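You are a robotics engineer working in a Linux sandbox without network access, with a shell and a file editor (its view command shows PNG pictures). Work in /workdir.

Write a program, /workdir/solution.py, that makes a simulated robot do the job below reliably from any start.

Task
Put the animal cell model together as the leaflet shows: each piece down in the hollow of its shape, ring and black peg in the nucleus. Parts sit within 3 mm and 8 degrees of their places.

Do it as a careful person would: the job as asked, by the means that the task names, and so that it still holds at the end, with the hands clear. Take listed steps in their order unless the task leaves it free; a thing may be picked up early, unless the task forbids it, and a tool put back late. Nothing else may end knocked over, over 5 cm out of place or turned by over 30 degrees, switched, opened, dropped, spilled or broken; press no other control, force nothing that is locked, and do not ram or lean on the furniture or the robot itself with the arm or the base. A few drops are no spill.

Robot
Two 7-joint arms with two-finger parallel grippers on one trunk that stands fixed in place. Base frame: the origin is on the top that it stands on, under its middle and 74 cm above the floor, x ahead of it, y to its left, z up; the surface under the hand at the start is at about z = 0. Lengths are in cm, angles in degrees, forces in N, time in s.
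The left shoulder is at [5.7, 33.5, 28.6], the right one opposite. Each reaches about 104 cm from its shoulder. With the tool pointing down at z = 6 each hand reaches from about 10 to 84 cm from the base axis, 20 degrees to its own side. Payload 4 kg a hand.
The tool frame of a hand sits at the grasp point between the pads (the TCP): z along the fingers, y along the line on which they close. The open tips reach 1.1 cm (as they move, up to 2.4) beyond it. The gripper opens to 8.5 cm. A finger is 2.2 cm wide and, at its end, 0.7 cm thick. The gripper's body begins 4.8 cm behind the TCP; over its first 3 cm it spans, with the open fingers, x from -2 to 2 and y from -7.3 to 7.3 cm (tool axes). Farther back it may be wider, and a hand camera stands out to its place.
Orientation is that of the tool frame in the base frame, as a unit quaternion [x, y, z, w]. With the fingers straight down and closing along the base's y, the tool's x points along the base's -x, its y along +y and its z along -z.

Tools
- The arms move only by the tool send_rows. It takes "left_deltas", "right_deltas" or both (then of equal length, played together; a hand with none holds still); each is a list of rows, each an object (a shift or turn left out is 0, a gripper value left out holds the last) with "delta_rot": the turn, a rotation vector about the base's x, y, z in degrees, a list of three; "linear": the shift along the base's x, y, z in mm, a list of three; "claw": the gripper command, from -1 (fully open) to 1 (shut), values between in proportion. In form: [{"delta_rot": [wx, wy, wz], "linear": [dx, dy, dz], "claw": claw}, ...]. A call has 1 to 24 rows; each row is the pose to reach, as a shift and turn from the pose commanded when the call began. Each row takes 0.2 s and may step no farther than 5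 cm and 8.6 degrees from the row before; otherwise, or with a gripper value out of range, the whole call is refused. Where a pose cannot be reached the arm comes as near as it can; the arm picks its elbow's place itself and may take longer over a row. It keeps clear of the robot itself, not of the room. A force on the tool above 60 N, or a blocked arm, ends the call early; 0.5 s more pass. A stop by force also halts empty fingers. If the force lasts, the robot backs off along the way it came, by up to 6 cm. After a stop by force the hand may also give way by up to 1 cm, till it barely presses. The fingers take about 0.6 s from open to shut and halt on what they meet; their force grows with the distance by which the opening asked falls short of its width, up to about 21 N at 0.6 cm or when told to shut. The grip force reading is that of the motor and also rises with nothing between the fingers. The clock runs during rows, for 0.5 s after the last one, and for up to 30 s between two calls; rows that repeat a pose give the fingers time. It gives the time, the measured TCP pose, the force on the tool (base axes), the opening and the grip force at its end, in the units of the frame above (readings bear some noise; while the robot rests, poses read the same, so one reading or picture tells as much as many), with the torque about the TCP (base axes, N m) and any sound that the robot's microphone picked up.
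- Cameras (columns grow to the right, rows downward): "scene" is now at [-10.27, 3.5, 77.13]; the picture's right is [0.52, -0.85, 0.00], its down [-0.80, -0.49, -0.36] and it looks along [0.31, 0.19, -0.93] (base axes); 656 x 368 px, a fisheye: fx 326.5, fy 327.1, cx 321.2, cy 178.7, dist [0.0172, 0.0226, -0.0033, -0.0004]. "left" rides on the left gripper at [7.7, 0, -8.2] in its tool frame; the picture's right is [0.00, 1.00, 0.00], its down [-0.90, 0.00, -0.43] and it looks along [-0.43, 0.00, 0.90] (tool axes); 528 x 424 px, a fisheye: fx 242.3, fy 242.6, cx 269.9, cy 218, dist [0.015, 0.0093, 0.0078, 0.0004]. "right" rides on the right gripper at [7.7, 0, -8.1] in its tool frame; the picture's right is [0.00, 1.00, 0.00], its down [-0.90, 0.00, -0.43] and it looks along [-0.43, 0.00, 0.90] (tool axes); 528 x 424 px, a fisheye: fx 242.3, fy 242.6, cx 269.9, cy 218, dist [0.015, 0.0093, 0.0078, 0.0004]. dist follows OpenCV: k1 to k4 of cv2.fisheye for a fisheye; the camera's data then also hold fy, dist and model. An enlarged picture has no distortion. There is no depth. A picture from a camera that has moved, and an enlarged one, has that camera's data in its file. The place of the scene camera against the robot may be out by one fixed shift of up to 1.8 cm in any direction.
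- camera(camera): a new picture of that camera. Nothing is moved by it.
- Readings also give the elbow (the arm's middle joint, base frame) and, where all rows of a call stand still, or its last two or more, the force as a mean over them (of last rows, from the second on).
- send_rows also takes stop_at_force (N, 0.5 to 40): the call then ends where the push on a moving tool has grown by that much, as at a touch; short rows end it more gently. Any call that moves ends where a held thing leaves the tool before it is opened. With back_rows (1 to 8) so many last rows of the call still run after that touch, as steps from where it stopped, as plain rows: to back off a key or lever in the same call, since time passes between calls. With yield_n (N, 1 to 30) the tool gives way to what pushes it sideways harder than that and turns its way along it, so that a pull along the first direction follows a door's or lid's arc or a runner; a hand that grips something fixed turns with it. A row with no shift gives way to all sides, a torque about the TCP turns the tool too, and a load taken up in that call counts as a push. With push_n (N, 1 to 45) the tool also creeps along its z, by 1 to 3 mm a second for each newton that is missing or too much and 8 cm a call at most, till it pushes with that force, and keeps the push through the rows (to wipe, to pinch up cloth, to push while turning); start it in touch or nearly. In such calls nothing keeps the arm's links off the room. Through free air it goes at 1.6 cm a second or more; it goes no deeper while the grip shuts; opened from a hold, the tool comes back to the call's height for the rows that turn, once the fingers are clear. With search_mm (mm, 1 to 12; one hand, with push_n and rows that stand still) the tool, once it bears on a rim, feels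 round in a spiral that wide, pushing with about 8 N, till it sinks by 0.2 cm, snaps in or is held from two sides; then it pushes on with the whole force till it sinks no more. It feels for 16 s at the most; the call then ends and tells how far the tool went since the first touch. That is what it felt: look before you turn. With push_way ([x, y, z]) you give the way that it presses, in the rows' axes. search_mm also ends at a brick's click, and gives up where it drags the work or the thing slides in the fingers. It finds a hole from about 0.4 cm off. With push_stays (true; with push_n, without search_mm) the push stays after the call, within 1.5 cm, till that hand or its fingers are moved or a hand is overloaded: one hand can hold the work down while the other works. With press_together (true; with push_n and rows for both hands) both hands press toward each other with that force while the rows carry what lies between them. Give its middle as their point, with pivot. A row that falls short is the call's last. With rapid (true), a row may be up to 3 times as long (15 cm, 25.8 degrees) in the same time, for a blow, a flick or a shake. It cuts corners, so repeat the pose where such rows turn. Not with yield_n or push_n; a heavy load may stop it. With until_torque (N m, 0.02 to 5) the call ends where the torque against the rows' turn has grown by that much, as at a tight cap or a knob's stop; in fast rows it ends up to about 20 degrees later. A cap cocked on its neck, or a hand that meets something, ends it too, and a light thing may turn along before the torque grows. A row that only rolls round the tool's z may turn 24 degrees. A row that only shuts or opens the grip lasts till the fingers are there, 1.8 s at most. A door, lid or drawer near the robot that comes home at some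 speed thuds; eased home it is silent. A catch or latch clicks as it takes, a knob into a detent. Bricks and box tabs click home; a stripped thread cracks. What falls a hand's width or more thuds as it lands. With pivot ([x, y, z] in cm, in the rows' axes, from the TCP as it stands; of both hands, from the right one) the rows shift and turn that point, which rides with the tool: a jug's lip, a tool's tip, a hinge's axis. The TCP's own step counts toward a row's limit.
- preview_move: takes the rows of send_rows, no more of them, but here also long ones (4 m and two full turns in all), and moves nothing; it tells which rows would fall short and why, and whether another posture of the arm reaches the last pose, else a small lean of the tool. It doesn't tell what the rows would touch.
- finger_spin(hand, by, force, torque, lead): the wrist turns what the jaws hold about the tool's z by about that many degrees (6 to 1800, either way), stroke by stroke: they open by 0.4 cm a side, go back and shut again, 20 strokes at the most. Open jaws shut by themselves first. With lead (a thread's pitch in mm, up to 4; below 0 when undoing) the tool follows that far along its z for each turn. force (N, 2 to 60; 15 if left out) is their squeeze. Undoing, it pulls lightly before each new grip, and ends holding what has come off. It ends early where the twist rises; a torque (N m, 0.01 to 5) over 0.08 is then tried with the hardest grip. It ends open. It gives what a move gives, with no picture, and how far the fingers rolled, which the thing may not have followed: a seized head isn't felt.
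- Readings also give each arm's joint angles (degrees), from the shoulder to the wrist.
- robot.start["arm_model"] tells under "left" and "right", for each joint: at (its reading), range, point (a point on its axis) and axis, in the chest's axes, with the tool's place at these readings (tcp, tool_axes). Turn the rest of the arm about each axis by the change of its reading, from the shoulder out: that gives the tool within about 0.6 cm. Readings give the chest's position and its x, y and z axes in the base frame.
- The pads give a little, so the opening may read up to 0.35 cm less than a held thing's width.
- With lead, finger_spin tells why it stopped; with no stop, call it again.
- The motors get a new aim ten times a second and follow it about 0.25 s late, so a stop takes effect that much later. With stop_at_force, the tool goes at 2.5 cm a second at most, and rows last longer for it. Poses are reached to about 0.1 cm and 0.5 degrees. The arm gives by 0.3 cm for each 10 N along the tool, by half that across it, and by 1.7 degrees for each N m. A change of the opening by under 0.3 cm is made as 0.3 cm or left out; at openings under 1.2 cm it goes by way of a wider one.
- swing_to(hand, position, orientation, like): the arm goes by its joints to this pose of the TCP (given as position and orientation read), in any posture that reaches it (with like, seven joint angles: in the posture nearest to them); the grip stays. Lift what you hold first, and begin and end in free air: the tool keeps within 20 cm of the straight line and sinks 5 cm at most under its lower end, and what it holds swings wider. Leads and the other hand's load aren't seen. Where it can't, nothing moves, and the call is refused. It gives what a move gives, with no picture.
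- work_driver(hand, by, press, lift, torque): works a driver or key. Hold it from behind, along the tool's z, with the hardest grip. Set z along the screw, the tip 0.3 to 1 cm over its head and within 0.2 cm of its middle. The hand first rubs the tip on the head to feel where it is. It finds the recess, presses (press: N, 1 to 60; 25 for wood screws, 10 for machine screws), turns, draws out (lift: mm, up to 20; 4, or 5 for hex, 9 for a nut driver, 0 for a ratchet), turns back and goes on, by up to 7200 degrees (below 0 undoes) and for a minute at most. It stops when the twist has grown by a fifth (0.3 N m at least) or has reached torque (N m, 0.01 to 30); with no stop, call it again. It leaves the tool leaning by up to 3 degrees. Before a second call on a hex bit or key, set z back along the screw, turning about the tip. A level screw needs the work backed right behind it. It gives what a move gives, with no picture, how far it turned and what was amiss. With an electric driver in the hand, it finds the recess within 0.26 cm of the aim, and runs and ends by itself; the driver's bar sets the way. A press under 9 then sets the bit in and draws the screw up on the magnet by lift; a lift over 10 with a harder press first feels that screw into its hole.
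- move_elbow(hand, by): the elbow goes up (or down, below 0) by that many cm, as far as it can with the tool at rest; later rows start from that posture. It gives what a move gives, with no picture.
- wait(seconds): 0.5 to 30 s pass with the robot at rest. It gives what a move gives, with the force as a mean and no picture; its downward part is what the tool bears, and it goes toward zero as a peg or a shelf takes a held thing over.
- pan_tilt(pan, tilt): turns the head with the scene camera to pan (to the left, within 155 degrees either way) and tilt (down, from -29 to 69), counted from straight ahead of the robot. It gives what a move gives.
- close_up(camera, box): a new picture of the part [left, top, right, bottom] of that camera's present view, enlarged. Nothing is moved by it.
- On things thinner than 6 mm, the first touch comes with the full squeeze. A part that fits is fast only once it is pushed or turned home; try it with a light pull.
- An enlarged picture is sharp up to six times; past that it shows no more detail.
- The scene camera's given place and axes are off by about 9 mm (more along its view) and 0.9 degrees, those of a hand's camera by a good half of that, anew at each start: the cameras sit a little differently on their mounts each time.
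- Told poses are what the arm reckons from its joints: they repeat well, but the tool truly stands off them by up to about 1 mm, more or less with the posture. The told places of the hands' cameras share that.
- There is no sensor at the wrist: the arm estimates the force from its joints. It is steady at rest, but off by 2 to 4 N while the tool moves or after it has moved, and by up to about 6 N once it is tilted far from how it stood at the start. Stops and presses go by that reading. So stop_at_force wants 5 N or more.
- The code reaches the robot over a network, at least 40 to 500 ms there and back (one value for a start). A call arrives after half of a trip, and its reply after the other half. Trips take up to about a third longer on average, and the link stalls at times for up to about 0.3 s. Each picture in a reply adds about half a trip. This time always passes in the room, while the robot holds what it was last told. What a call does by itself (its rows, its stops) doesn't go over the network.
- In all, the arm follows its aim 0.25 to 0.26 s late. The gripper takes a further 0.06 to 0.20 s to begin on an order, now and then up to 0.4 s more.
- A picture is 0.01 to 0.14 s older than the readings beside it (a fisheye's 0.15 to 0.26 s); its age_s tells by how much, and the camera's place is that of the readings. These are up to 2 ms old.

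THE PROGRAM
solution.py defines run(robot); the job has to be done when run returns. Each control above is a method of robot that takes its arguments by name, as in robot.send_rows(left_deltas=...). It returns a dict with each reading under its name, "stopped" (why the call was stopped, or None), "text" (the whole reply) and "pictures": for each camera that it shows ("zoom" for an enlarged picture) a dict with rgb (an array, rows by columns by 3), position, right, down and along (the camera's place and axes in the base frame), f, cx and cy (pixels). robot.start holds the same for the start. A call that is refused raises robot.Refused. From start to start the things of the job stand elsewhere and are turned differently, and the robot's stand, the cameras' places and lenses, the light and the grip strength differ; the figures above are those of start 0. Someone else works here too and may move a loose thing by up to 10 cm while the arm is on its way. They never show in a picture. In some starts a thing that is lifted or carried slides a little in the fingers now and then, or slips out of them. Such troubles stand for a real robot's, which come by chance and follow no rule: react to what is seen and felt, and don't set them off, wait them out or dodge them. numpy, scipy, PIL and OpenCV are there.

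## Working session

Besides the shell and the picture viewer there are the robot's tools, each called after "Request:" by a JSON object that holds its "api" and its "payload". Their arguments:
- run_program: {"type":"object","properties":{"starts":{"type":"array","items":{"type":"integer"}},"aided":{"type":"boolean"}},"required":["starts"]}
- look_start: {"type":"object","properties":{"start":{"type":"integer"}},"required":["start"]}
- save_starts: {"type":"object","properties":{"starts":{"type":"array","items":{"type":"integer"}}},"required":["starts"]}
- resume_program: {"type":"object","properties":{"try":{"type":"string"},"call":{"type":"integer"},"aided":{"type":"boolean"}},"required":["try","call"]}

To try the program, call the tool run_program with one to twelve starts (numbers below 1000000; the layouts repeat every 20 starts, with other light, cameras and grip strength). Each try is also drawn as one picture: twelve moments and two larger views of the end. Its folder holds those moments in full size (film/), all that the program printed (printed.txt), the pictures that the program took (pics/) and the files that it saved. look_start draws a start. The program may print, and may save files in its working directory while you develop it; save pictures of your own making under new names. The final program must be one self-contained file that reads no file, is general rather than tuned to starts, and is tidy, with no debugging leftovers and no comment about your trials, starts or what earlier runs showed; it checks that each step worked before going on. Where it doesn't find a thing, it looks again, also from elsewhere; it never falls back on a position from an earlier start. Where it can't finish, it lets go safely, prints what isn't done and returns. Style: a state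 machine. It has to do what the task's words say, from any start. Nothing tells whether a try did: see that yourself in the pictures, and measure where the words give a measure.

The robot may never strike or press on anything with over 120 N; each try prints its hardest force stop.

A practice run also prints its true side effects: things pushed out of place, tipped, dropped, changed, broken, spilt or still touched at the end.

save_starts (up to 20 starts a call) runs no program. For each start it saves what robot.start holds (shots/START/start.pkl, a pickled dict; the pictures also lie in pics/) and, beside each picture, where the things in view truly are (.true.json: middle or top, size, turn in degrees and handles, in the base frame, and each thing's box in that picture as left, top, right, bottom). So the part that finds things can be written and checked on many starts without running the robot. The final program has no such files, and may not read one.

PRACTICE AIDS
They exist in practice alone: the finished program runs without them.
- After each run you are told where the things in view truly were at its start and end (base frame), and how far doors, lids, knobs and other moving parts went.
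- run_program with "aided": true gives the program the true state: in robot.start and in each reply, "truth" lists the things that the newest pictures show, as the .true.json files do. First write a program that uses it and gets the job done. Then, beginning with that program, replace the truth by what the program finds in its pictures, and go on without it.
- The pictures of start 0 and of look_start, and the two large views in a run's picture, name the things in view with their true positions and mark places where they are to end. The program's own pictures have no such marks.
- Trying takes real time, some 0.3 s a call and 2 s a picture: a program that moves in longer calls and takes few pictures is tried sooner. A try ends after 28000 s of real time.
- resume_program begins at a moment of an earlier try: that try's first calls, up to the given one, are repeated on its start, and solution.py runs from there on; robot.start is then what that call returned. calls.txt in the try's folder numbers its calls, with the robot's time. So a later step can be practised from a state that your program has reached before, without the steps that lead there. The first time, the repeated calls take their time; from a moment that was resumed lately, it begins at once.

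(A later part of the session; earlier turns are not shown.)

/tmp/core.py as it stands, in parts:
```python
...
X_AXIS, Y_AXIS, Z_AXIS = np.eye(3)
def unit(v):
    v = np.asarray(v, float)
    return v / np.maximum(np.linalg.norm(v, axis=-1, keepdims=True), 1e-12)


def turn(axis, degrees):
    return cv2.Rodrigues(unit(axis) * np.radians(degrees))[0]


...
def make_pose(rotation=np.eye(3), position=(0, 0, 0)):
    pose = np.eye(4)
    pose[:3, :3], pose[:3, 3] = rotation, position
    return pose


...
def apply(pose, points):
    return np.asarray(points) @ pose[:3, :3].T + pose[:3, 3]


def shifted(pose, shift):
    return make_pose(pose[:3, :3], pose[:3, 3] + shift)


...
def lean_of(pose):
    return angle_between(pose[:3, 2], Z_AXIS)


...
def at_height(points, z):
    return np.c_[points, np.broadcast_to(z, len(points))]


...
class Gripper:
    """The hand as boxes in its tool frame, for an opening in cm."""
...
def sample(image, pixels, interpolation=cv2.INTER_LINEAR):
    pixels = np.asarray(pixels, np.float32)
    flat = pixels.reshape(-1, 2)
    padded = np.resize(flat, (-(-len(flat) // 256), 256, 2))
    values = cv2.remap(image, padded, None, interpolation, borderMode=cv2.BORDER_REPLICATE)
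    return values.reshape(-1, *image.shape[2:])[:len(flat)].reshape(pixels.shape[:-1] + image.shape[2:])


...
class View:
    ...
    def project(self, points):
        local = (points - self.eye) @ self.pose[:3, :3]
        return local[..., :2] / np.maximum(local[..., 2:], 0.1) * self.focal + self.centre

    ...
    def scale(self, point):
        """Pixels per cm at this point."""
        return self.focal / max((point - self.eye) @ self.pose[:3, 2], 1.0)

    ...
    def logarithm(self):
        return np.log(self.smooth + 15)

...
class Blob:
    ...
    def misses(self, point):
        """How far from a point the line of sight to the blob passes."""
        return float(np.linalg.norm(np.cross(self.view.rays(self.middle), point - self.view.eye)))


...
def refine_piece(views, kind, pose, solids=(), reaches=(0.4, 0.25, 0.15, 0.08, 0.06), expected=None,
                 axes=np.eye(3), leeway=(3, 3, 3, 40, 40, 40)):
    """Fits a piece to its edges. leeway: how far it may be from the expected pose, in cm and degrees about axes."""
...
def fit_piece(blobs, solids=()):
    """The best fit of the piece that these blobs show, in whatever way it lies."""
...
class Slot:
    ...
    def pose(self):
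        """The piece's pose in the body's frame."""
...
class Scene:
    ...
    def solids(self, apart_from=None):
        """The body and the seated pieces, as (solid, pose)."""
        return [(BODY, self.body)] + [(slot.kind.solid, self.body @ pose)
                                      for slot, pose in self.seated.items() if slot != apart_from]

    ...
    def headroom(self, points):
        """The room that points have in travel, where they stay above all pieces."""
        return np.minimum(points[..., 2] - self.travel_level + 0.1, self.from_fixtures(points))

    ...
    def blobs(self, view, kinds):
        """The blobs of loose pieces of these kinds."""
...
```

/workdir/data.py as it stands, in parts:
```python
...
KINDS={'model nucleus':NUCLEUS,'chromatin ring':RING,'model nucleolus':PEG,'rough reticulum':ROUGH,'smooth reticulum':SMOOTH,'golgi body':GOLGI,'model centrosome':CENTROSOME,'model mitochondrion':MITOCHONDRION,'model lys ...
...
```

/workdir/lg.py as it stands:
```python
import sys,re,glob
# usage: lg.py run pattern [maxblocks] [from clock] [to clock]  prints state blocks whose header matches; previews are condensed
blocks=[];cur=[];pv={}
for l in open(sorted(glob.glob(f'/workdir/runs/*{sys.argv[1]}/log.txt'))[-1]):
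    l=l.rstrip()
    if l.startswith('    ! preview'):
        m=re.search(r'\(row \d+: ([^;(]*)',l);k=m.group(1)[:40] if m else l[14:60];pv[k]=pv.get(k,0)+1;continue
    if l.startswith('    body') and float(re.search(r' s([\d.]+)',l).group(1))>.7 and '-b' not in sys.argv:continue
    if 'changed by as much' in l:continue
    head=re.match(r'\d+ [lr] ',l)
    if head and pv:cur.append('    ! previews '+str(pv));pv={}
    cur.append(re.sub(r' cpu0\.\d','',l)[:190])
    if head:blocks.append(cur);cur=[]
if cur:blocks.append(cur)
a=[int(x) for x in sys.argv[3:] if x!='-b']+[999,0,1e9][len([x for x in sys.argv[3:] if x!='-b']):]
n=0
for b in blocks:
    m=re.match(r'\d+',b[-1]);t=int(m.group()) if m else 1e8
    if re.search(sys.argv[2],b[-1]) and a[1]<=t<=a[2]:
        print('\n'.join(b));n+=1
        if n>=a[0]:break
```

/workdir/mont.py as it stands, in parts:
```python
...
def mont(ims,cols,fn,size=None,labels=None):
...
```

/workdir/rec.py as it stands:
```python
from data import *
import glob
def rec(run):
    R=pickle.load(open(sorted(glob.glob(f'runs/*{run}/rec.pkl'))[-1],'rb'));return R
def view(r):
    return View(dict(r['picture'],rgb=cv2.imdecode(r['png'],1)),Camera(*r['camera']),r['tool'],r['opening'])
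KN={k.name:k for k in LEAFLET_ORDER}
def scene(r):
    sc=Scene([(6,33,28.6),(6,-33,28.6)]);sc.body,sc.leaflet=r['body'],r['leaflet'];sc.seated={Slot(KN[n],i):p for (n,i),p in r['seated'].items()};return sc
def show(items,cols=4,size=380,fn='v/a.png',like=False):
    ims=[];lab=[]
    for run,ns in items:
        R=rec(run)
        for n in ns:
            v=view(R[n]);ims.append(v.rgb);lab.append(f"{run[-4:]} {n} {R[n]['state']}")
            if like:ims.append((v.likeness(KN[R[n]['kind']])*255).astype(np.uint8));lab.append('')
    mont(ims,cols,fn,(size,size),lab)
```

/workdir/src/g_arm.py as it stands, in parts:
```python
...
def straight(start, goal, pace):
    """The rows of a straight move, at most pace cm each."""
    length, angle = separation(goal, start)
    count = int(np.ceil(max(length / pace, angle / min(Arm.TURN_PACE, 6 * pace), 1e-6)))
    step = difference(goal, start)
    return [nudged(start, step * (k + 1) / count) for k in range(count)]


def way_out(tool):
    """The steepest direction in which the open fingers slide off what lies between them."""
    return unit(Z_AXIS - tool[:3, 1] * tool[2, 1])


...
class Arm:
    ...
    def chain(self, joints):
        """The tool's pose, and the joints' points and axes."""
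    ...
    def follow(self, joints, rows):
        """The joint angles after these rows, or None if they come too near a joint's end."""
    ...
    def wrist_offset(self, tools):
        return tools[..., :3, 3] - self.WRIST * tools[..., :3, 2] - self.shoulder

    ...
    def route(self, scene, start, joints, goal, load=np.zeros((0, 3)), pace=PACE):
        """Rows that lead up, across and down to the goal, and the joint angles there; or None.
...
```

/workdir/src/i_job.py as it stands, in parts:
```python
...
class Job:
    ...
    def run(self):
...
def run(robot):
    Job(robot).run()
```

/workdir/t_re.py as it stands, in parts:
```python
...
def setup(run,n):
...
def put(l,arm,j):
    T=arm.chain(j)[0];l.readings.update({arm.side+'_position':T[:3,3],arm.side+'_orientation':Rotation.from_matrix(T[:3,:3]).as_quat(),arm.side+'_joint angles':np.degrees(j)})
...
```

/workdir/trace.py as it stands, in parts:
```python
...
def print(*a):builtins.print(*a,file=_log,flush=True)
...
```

```bash
cd /workdir && sed -n 175,330p src/c_view.py; cat t2.py; python3 -c "
from rec import *
show([('011_start9',[119,120,121]),('011_start117',[52,53,65,66,73])],4,330)"
```

```text
    quality: float
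    count: int


def hidden(view, points, solids, reach=6.0):
    """Which points are behind one of the solids, given as (solid, pose)."""
    rays = points[:, None] + unit(view.eye - points)[:, None] * np.arange(0.15, reach, 0.3)[:, None]
    result = np.zeros(len(points), bool)
    for solid, pose in solids:
        near = np.linalg.norm(points - pose[:3, 3], axis=1) < reach + solid.radius
        if near.any():
            result[near] |= solid.distance(apply(inverse(pose), rays[near])).min(1) < -0.02
    return result


def image_motion(view, points, normals, about):
    """How far points move along normals in the picture (px) for a step of nudged() about a centre."""
    local = (points - view.eye) @ view.pose[:3, :3]
    gradient = np.c_[normals, -(normals * local[:, :2]).sum(1) / local[:, 2]] * view.focal / local[:, 2:]
    gradient = gradient @ view.pose[:3, :3].T
    return np.c_[gradient, np.cross(points - about, gradient)]


def profiles(image, pixels, normals, reach, width=2):
    """Samples along the normals from -reach to reach px, each a mean along the edge."""
    steps, across = np.arange(-reach, reach + 1), np.arange(-width, width + 1) * 1.5
    tangents = normals[:, ::-1] * (-1, 1)
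    places = (pixels[:, None, None] + normals[:, None, None] * steps[:, None, None]
              + tangents[:, None, None] * across[:, None])
    return sample(image, places).mean(2)


def peak_of(values, allowed=True):
    """For each row, the column of its highest allowed value, to a fraction."""
    k = np.clip(np.where(allowed, values, -np.inf).argmax(1), 1, values.shape[1] - 2)
    before, at, after = (values[np.arange(len(k)), k + d] for d in (-1, 0, 1))
    return k + np.clip(0.5 * (after - before) / np.maximum(2 * at - before - after, 1e-9), -0.5, 0.5)


# ---------------------------------------------------------------------------------------------
# Finding the body, and calibrating a hand's camera on it
# ---------------------------------------------------------------------------------------------

LIP_BLUR = 0.5  # px by which blur draws a hollow's thin lip toward its dark inside
ON_TABLE, UNCALIBRATED = (9, 9, 0.001, 0.001, 0.001, 20), (9, 9, 9, 20, 20, 20)  # leeways of the body's pose


def search_body(view, cell=0.4):
    """The body's rough pose, by matching its top with the cream in the picture."""
    low, count = np.array([-14.0, -50.0]), (220, 260)
    grid = np.dstack(np.meshgrid(*(np.arange(n) for n in count))) * cell + low
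    pixels = view.project(np.dstack([grid, np.full(grid.shape[:2], Body.TOP)]))
    evidence = np.where(view.open_area, np.where(view.cream, 1, -1), 0).astype(np.float32)
    evidence = cv2.remap(cv2.blur(evidence, (3, 3)), pixels.astype(np.float32), None, cv2.INTER_LINEAR)
    half = int(17.5 / cell)
    patch = np.dstack(np.meshgrid(*[np.arange(-half, half + 1) * cell] * 2))
    best = (-np.inf, None)
    for yaw in range(0, 360, 3):
        local = patch @ turn(Z_AXIS, yaw)[:2, :2]
        edge = BODY.plate.distance(local)
        template = np.where(edge < 0, np.where(BODY.from_hollows(local) < Body.LIP, -1.5, 1), -1.0 * (edge < 2))
        scores = cv2.matchTemplate(evidence, template.astype(np.float32), cv2.TM_CCORR)
        _, score, _, corner = cv2.minMaxLoc(scores)
        if score > best[0]:
            best = (score, flat_pose(*((np.array(corner) + half) * cell + low), 0, yaw))
    return best[1]


def body_edges(view, pose, reach, solids=()):
    """Where the cream top ends, near the edges expected at this pose.

    Returns the model's points, the normals in the picture, the pixels found, and how many were sought.
    """
    points = apply(pose, BODY.edge_points)
    outward = BODY.edge_outward @ pose[:3, :3].T
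    index = np.flatnonzero(view.shows(points - 0.2 * outward, 6, 0.25) & view.shows(points, 6, 0.25))
    for solid, place in solids:  # the lips of filled hollows lie in shadow
        index = index[solid.distance(apply(inverse(place), points[index] - (0, 0, 0.5))) > 0.45]
    index = index[~hidden(view, points[index] - 0.2 * outward[index], solids)]
    index = index[~hidden(view, points[index] + 0.05 * outward[index], solids)]
    if not len(index):
        return np.zeros((0, 3)), np.zeros((0, 2)), np.zeros((0, 2)), 0
    points, outward = points[index], outward[index]
    pixels = view.project(points)
    along = unit(view.project(points + 0.01 * np.cross(Z_AXIS, outward)) - pixels)
    normals = along[:, ::-1] * (1, -1)
    normals *= np.sign((normals * (view.project(points + 0.01 * outward) - pixels)).sum(1))[:, None]
    scale = view.scale(points.mean(0))
    lead = max(4, int(0.1 * scale))
    span = int(reach * scale) + 2 + lead
    green = profiles(view.smooth[..., 1], pixels, normals, span, 1)
    cream = profiles(view.cream.astype(np.float32), pixels, normals, span, 1)
    ratio = green[:, lead:] / (green[:, :-lead] + 1)
    crossing = (ratio[:, 1:] < 0.82) & (ratio[:, :-1] >= 0.82) & (cream[:, 1:-lead] > 0.6)
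    k = np.where(crossing, np.abs(np.arange(crossing.shape[1]) + lead - span), np.inf).argmin(1)
    found = crossing[np.arange(len(k)), k]
    columns = np.arange(green.shape[1]) - (k + lead)[:, None]
    offset = peak_of(-np.gradient(green, axis=1), (columns >= 0) & (columns <= 3)) - span
    offset -= LIP_BLUR * BODY.on_lip[index]
    return BODY.edge_points[index][found], normals[found], (pixels + normals * offset[:, None])[found], len(index)


def stiffness_of(leeway):
    return (0.1 / np.r_[leeway[:3], np.radians(leeway[3:])]) ** 2


def robust_step(motion, offsets, spread, stiffness, pull, weights=1.0):
    """The step that best explains the offsets, with outliers beyond the spread weighed down."""
    step = np.zeros(motion.shape[1])
    for _ in range(6):
        weight = weights / (1 + ((offsets - motion @ step) / spread) ** 2) ** 2
        step = np.linalg.solve((motion.T * weight) @ motion + np.diag(stiffness),
                               (motion.T * weight) @ offsets + stiffness * pull)
        spread = spread * 0.9
    return step


def refine_body(views, pose, solids, reaches, leeway=ON_TABLE):
    """Fits the body to its edges. leeway: how far it may be from this pose, in cm and degrees."""
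    expected, stiffness = pose, stiffness_of(leeway)
    for reach in reaches:
        motion, offsets, sought = [], [], 0
        for view in views:
            model, normals, pixels, count = body_edges(view, pose, reach, solids)
            points = apply(pose, model)
            scale = view.scale(points.mean(0)) if len(points) else 1.0
            motion.append(image_motion(view, points, normals, pose[:3, 3]) / scale)
            offsets.append(((pixels - view.project(points)) * normals).sum(1) / scale)
            sought += count
        motion, offsets = np.vstack(motion), np.concatenate(offsets)
        step = robust_step(motion, offsets, reach, stiffness, difference(expected, pose))
        pose = nudged(pose, step)
    fitting = int((np.abs(offsets - motion @ step) < 0.06).sum())
    return Fit(pose, fitting / max(sought, 1), fitting)


TABLE_COLOUR = np.array([0.905, 1, 0.875], np.float32)


def colour_gains(views, body):
    """The gains that give the table round the body its proper colour."""
    points = apply(body, at_height(BODY.plate.middles + 2 * BODY.plate.normals, 0))
    points = [points[view.shows(points) & ~hidden(view, points, [(BODY, body)])] for view in views]
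    colours = np.vstack([sample(view.smooth, view.project(seen)) for view, seen in zip(views, points) if len(seen)]) + 1
    colours = colours / colours[:, 1:2]
    table = colours[colours[:, 0] + colours[:, 2] < 1.9]
    return TABLE_COLOUR / np.median(table, 0) if len(table) > 20 else np.ones(3, np.float32)


def calibrate(sightings):
    """A camera's calibration, the body's pose, and the error left (cm).

    A sighting is a view and the body's pose in all six freedoms as that view alone shows it.
    """
    found = [body_edges(view, pose, 0.1)[:3] for view, pose in sightings]
    first = sightings[0][1]
from rec import *
import sys
def overlay(v,body,solids,reach=0.1):
    im=v.rgb.copy();model,nr,px,n=body_edges(v,body,reach,solids)
    for p in v.project(apply(body,BODY.edge_points)):cv2.circle(im,tuple((p*16).astype(int)),14,(0,0,255),-1,cv2.LINE_AA,4)
    for p in px:cv2.circle(im,tuple((p*16).astype(int)),20,(0,255,0),-1,cv2.LINE_AA,4)
    return im
if __name__=='__main__':
    R=rec(sys.argv[1]);ims=[];lab=[]
    for n in map(int,sys.argv[2:]):
        r=R[n];v=view(r);sc=scene(r);k=KN[r['kind']]
        sol=sc.solids()[1:]+([(k.solid,r['tool']@r['in_hand'])] if r['in_hand'] is not None else [])
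        ims+=[overlay(v,sc.body,sol,0.3),v.cream.astype(np.uint8)*255];lab+=[f"{n} {r['state']}",'']
    mont(ims,4,'v/a.png',(460,460),lab)
```

View /workdir/v/a.png

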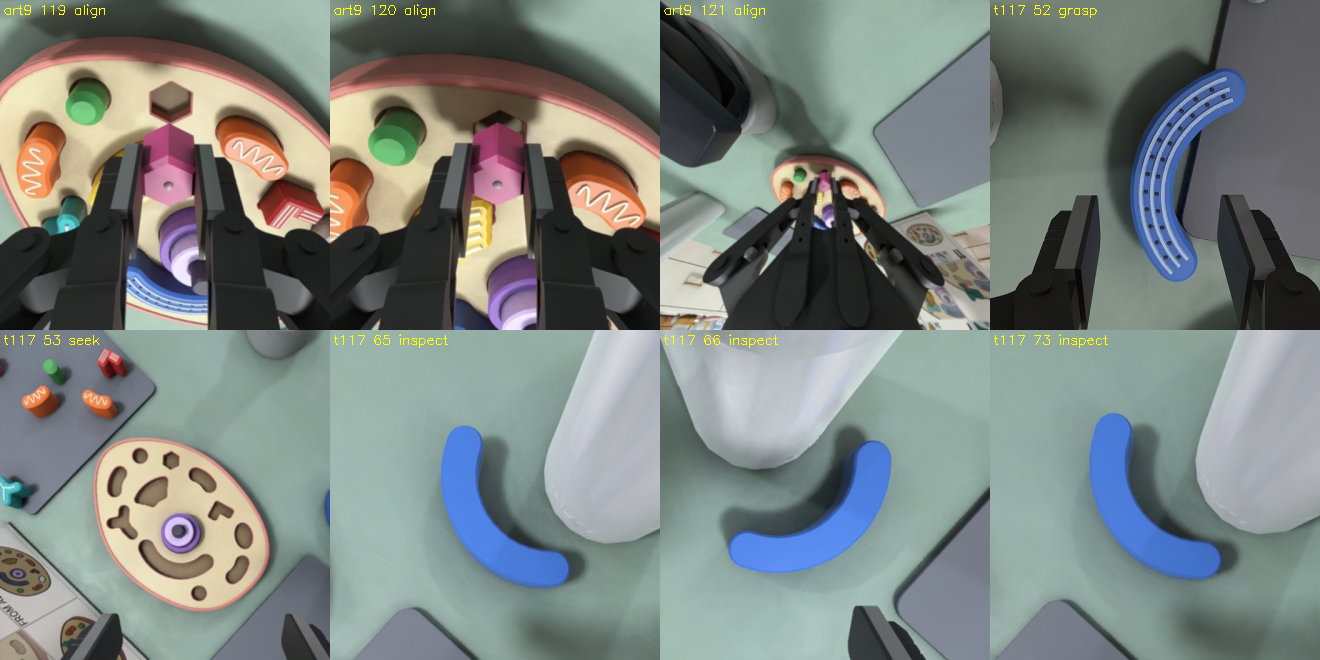

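View /workdir/runs/011_start117/film.png

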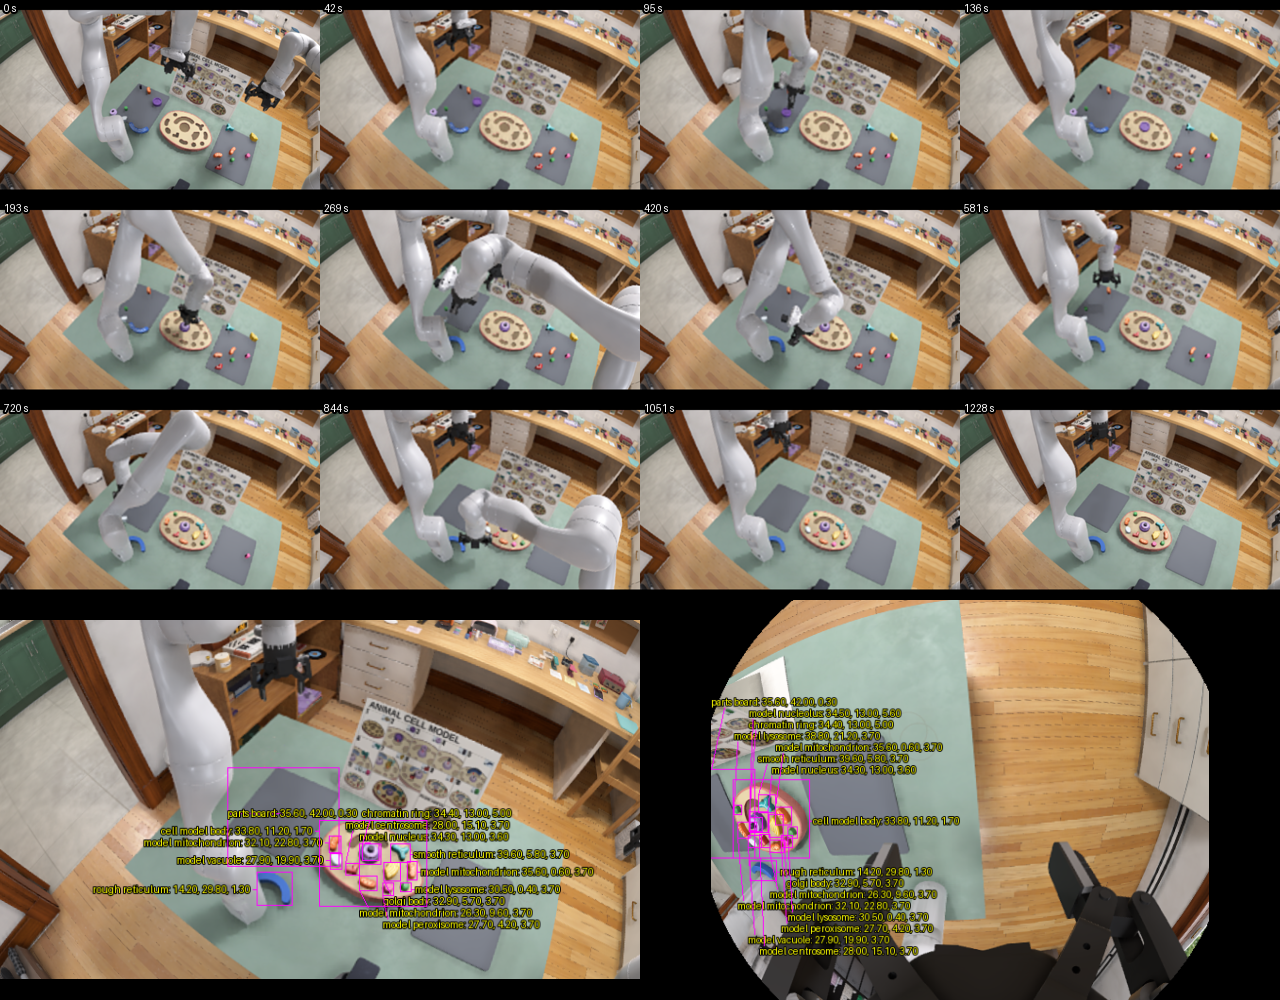

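```bash
cd /workdir && cat > t7.py <<'E'
from rec import *
R=rec('011_start107')
print([t for t in R[-1]['truth'] if 'vac' in t['name']])
for n,r in enumerate(R):
    if r['kind']=='vacuole' and r['state'] in('inspect','check','review'):
        t=[t for t in r['truth'] if 'vac' in t['name']]
        print(n,r['state'],t and {k:v for k,v in t[0].items() if k not in('name','box','size')})
E
python3 t7.py | cut -c1-420; python3 lg.py 011_start107 'vacuol.*inspect->' | cut -c1-120
```

```text
[{'name': 'model vacuole', 'centre': [41.0, -8.1, 3.7], 'size': [3.8, 2.5, 2.6], 'yaw': 51.0, 'tilt': 0, 'foot_top_z': [2.4, 5.0]}]
103 inspect {'centre': [31.4, 40.3, 1.9], 'yaw': 10.0, 'tilt': 0, 'foot_top_z': [0.6, 3.2]}
104 inspect {'centre': [31.4, 40.3, 1.9], 'yaw': 10.0, 'tilt': 0, 'foot_top_z': [0.6, 3.2]}
107 inspect {'centre': [31.9, 17.4, 1.2], 'yaw': 178.0, 'tilt': 90, 'foot_top_z': [-0.2, 2.7]}
108 inspect {'centre': [31.9, 17.4, 1.2], 'yaw': 178.0, 'tilt': 90, 'foot_top_z': [-0.2, 2.7]}
109 inspect {'centre': [31.9, 17.4, 1.2], 'yaw': 178.0, 'tilt': 90, 'foot_top_z': [-0.2, 2.7]}
110 inspect {'centre': [31.9, 17.4, 1.2], 'yaw': 178.0, 'tilt': 90, 'foot_top_z': [-0.2, 2.7]}
113 inspect {'centre': [38.2, 24.4, 1.8], 'yaw': 133.0, 'tilt': 90, 'foot_top_z': [0.4, 3.3]}
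114 inspect {'centre': [38.2, 24.4, 1.8], 'yaw': 133.0, 'tilt': 90, 'foot_top_z': [0.4, 3.3]}
115 inspect {'centre': [38.2, 24.4, 1.8], 'yaw': 133.0, 'tilt': 90, 'foot_top_z': [0.4, 3.3]}
116 inspect {'centre': [38.2, 24.4, 1.8], 'yaw': 133.0, 'tilt': 90, 'foot_top_z': [0.4, 3.3]}
119 inspect {'centre': [38.0, 24.5, 1.9], 'yaw': 150.0, 'tilt': 0, 'foot_top_z': [0.6, 3.2]}
120 inspect {'centre': [38.0, 24.5, 1.9], 'yaw': 150.0, 'tilt': 0, 'foot_top_z': [0.6, 3.2]}
126 check {'centre': [41.0, -8.1, 3.7], 'yaw': 51.0, 'tilt': 0, 'foot_top_z': [2.4, 5.0]}
127 check {'centre': [41.0, -8.1, 3.7], 'yaw': 51.0, 'tilt': 0, 'foot_top_z': [2.4, 5.0]}
    fit [103, 104] q0.81 [31.36, 40.28, 2.01] lean 1
488 l vacuol inspect->PLAN
    fit [107, 108] q0.82 [31.79, 17.38, 1.36] lean 90
    fit [107, 108, 109, 110] q0.63 [31.8, 17.37, 1.3] lean 90
528 l vacuol inspect->PLAN cpu1.5
    fit [113, 114] q0.85 [38.14, 24.4, 1.99] lean 91
    fit [113, 114, 115, 116] q0.70 [38.14, 24.41, 1.92] lean 90
567 l vacuol inspect->PLAN cpu1.5
    fit [119, 120] q0.67 [37.92, 24.49, 1.95] lean 0
597 l vacuol inspect->PLAN
```

```bash
cd /workdir && cat > t7.py <<'E'
from rec import *
R=rec('011_start107');ims=[];lab=[]
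for n in(103,104,113,114,115,116,119,120):
    r=R[n];v=view(r);t=[t for t in r['truth'] if 'vac' in t['name']][0];c=v.project(np.array(t['centre'])).astype(int);h=int(3*v.scale(np.array(t['centre'])))
    ims.append(v.rgb[max(c[1]-h,0):c[1]+h,max(c[0]-h,0):c[0]+h]);lab.append(str(n))
mont(ims,4,'v/a.png',(300,300),lab)
E
python3 t7.py; grep -h "tilt *\(1[0-9][0-9]\|[5-9][0-9]\)" tab.txt | cut -c1-110
```

```text
  model centrosome     [41.7, -38.5, 1.3]   [3.0, 2.6, 2.6]    yaw    41 tilt  90 z [0.0, 2.6] 
  model mitochondrion  [18.2, -13.8, 1.1]   [4.5, 2.1, 2.6]    yaw   -71 tilt  90 z [0.0, 2.1] 
  model centrosome     [18.5, -30.9, 0.8]   [3.0, 2.6, 2.6]    yaw    99 tilt  90 z [-1.2, 2.7] 
  model nucleolus      [37.1, 20.0, 0.8]    [1.6, 1.6, 3.2]    yaw   179 tilt  90 z [-0.4, 1.9] 
  model nucleolus      [51.7, 23.4, 0.8]    [1.6, 1.6, 3.2]    yaw  -168 tilt  90 z [-0.2, 1.8] 
  model mitochondrion  [25.6, -47.4, 1.1]   [4.5, 2.1, 2.6]    yaw  -159 tilt  90 z [0.0, 2.2] 
  model centrosome     [24.3, -37.3, 1.3]   [3.0, 2.6, 2.6]    yaw    32 tilt  90 z [0.0, 2.6] 
  model mitochondrion  [33.3, -10.2, 1.1]   [4.5, 2.1, 2.6]    yaw  -180 tilt  90 z [0.0, 2.1] 
  model nucleolus      [46.5, 38.0, 0.8]    [1.6, 1.6, 3.2]    yaw   -95 tilt  90 z [-0.4, 1.9] 
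```

View /workdir/v/a.png

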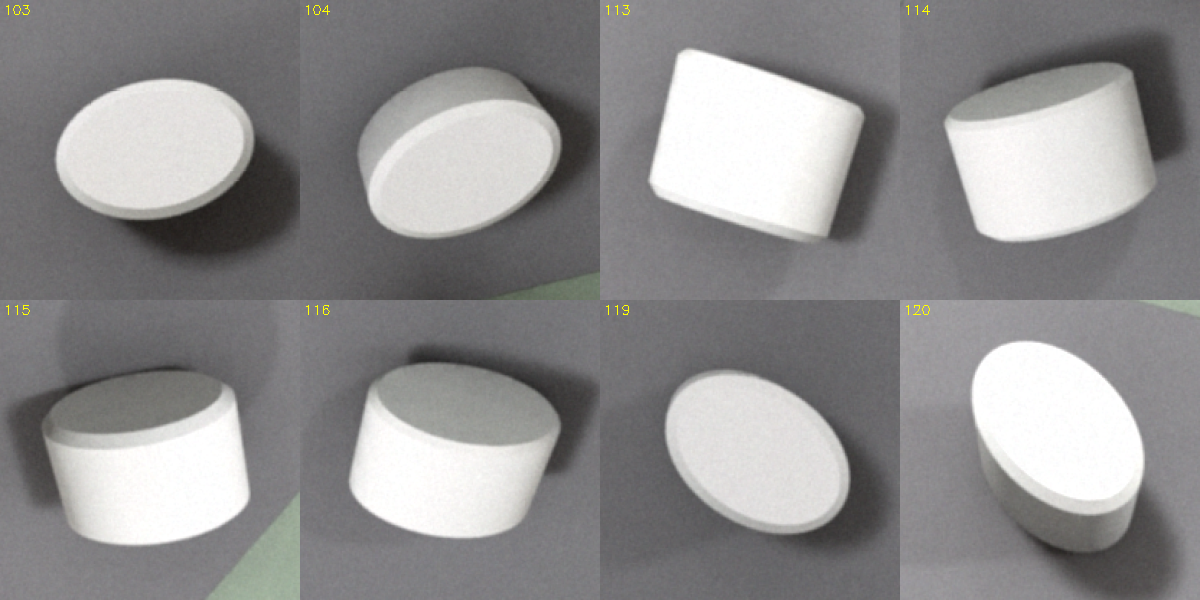

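```bash
cd /workdir && cat > t9.py <<'E'
from rec import *
from multiprocessing import Pool
def prof(v,k,pose):
    o=k.solid.outline;facing=unit(v.eye-pose[:3,3])@pose[:3,2];s=np.sign(facing)
    out=[]
    ds=np.arange(0.0,0.62,0.04)
    g=v.logarithm.mean(2);G=np.hypot(cv2.Sobel(g,cv2.CV_32F,1,0),cv2.Sobel(g,cv2.CV_32F,0,1))/8*v.scale(pose[:3,3])
    for d in ds:
        P=apply(pose,at_height(o.middles-d*o.normals,s*k.solid.height/2));out.append(np.percentile(sample(G,v.project(P)),50))
    return facing,np.array(out)
def one(run):
    R=rec(run);out=[];n=0
    groups={}
    for n,r in enumerate(R):
        if r['state']=='inspect' and r['kind'] in('vacuole','lysosome'):
            if n-1 in groups and R[n-1]['kind']==r['kind']:groups[n]=groups.pop(n-1)+[n]
            else:groups[n]=[n]
    for ns in groups.values():
        k=KN[R[ns[0]]['kind']];sc=scene(R[ns[0]]);vs=[view(R[n]) for n in ns[:4]]
        bl=[min(sc.blobs(v,[k]),key=lambda b:b.misses(R[ns[-1]]['point']),default=None) for v in vs]
        if None in bl or len(bl)<2:continue
        f=fit_piece(bl,sc.solids());t=min([t for t in R[ns[0]]['truth'] if KINDS.get(t['name']) is k],key=lambda t:np.linalg.norm(t['centre']-f.pose[:3,3]))
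        a=refine_piece(vs,k,f.pose,sc.solids(),(.15,.08,.06));b=refine_piece(vs,k,f.pose@make_pose(turn(X_AXIS,180)),sc.solids(),(.15,.08,.06))
        s=f"{run[-4:]} {ns[0]} {k.name[:4]} tilt {t['tilt']} lean {lean_of(f.pose):.0f} q {a.quality:.2f} flip {b.quality:.2f}"
        out.append((k.name,t['tilt'],a.quality-b.quality,s))
    return out
if __name__=='__main__':
    runs=[d.split('/')[1] for d in sorted(glob.glob('runs/01[01]_*/rec.pkl'))]
    A=sum(Pool(2).map(one,runs),[])
    for k in('vacuole','lysosome'):
        print(k,np.sort([a[2] for a in A if a[0]==k and a[1]<30]).round(2))
    for a in A:
        if a[1]>=30:print(a[3])
    print([t for t in rec('011_start117')[74]['truth'] if 'rough' in t['name']])
E
time python3 t9.py
```

```text
vacuole [0.04 0.04 0.04 0.05 0.05 0.05 0.06 0.06 0.06 0.07 0.07 0.07 0.07 0.07
 0.07 0.08 0.08 0.08 0.08 0.08 0.09 0.09 0.09 0.09 0.1  0.1 ]
lysosome [0.05 0.07 0.09 0.1  0.12 0.12 0.12 0.12 0.12 0.12 0.13 0.13 0.13 0.13
 0.13 0.13 0.13 0.13 0.14 0.14 0.14 0.14 0.14 0.14 0.14 0.14 0.14 0.14
 0.14 0.14 0.14 0.14 0.14 0.14 0.14 0.15 0.15 0.15 0.15 0.15 0.15 0.15
 0.15 0.15 0.15 0.16 0.16]
art9 230 vacu tilt 180 lean 180 q 0.72 flip 0.66
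t107 107 vacu tilt 90 lean 90 q 0.63 flip 0.62
t107 113 vacu tilt 90 lean 90 q 0.69 flip 0.62
[{'name': 'rough reticulum', 'centre': [14.2, 29.8, 1.3], 'size': [11.4, 4.6, 2.6], 'yaw': 80.0, 'tilt': 180, 'foot_top_z': [0.0, 2.6]}]
real	0m12.601s
user	0m23.089s
sys	0m1.063s
```

```bash
cd /workdir && cat > t7.py <<'E'
from t_re import *
R,r,l,arms,sc=setup('011_start117',52)
arm=arms['right'];print(np.degrees(r['joints']).round(),r['tool'].round(2),arm.chain(r['joints'])[0][:3,3])
for up in (0,2,4,6):
    T=shifted(r['tool'],way_out(r['tool'])*up);j=arm.follow(r['joints'],straight(r['tool'],T,1.3))
    print(up,j is not None and np.degrees(j).round(),np.linalg.norm(arm.wrist_offset(T)),sc.headroom(apply(T,Gripper.HULL)).min())
    if j is not None:
        put(l,arm,j);H=arm.chain(np.r_[arm.HOME[:6],0])[0];print(bool(arm.route(sc,T,j,H)))
E
python3 t7.py; grep -n "" runs/011_start117/calls.txt | awk -F: '{print}' | grep -n "25[0-9]\.[0-9]* s\|26[0-9]\.[0-9]* s" | cut -c1-200 | head -20; head -3 runs/011_start117/calls.txt | cut -c1-200
```

```text
[73. 44. -5. 85. -2. 29. 32.] [[-2.900e-01  9.600e-01  1.000e-02  1.861e+01]
 [ 8.900e-01  2.600e-01  3.800e-01  3.090e+01]
 [ 3.600e-01  1.100e-01 -9.200e-01  1.074e+01]
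 [ 0.000e+00  0.000e+00  0.000e+00  1.000e+00]] [18.56212991 30.98977692 10.75571082]
0 [73. 44. -5. 85. -2. 29. 32.] 54.57358424380521 0.13485217304376054
True
2 [74. 42. -5. 84. -2. 32. 31.] 54.895085936267385 0.1332127561363654
True
4 [74. 40. -5. 83. -2. 34. 31.] 55.287112627489044 -0.02309044809006444
False
6 [74. 39. -5. 82. -2. 37. 31.] 55.748176521022955 -0.17413127942398
False
190:190:190 253.4 s send_rows
191:191:191 254.7 s send_rows
192:192:192 256.5 s send_rows
193:193:193 257.9 s send_rows
194:194:194 259.3 s send_rows
195:195:195 264.2 s send_rows
196:196:196 264.5 s preview_move
197:197:197 269.1 s send_rows
198:198:198 269.2 s close_up
199:199:199 269.6 s close_up
1 2.6 s send_rows
2 7.1 s swing_to
3 11.0 s send_rows
```

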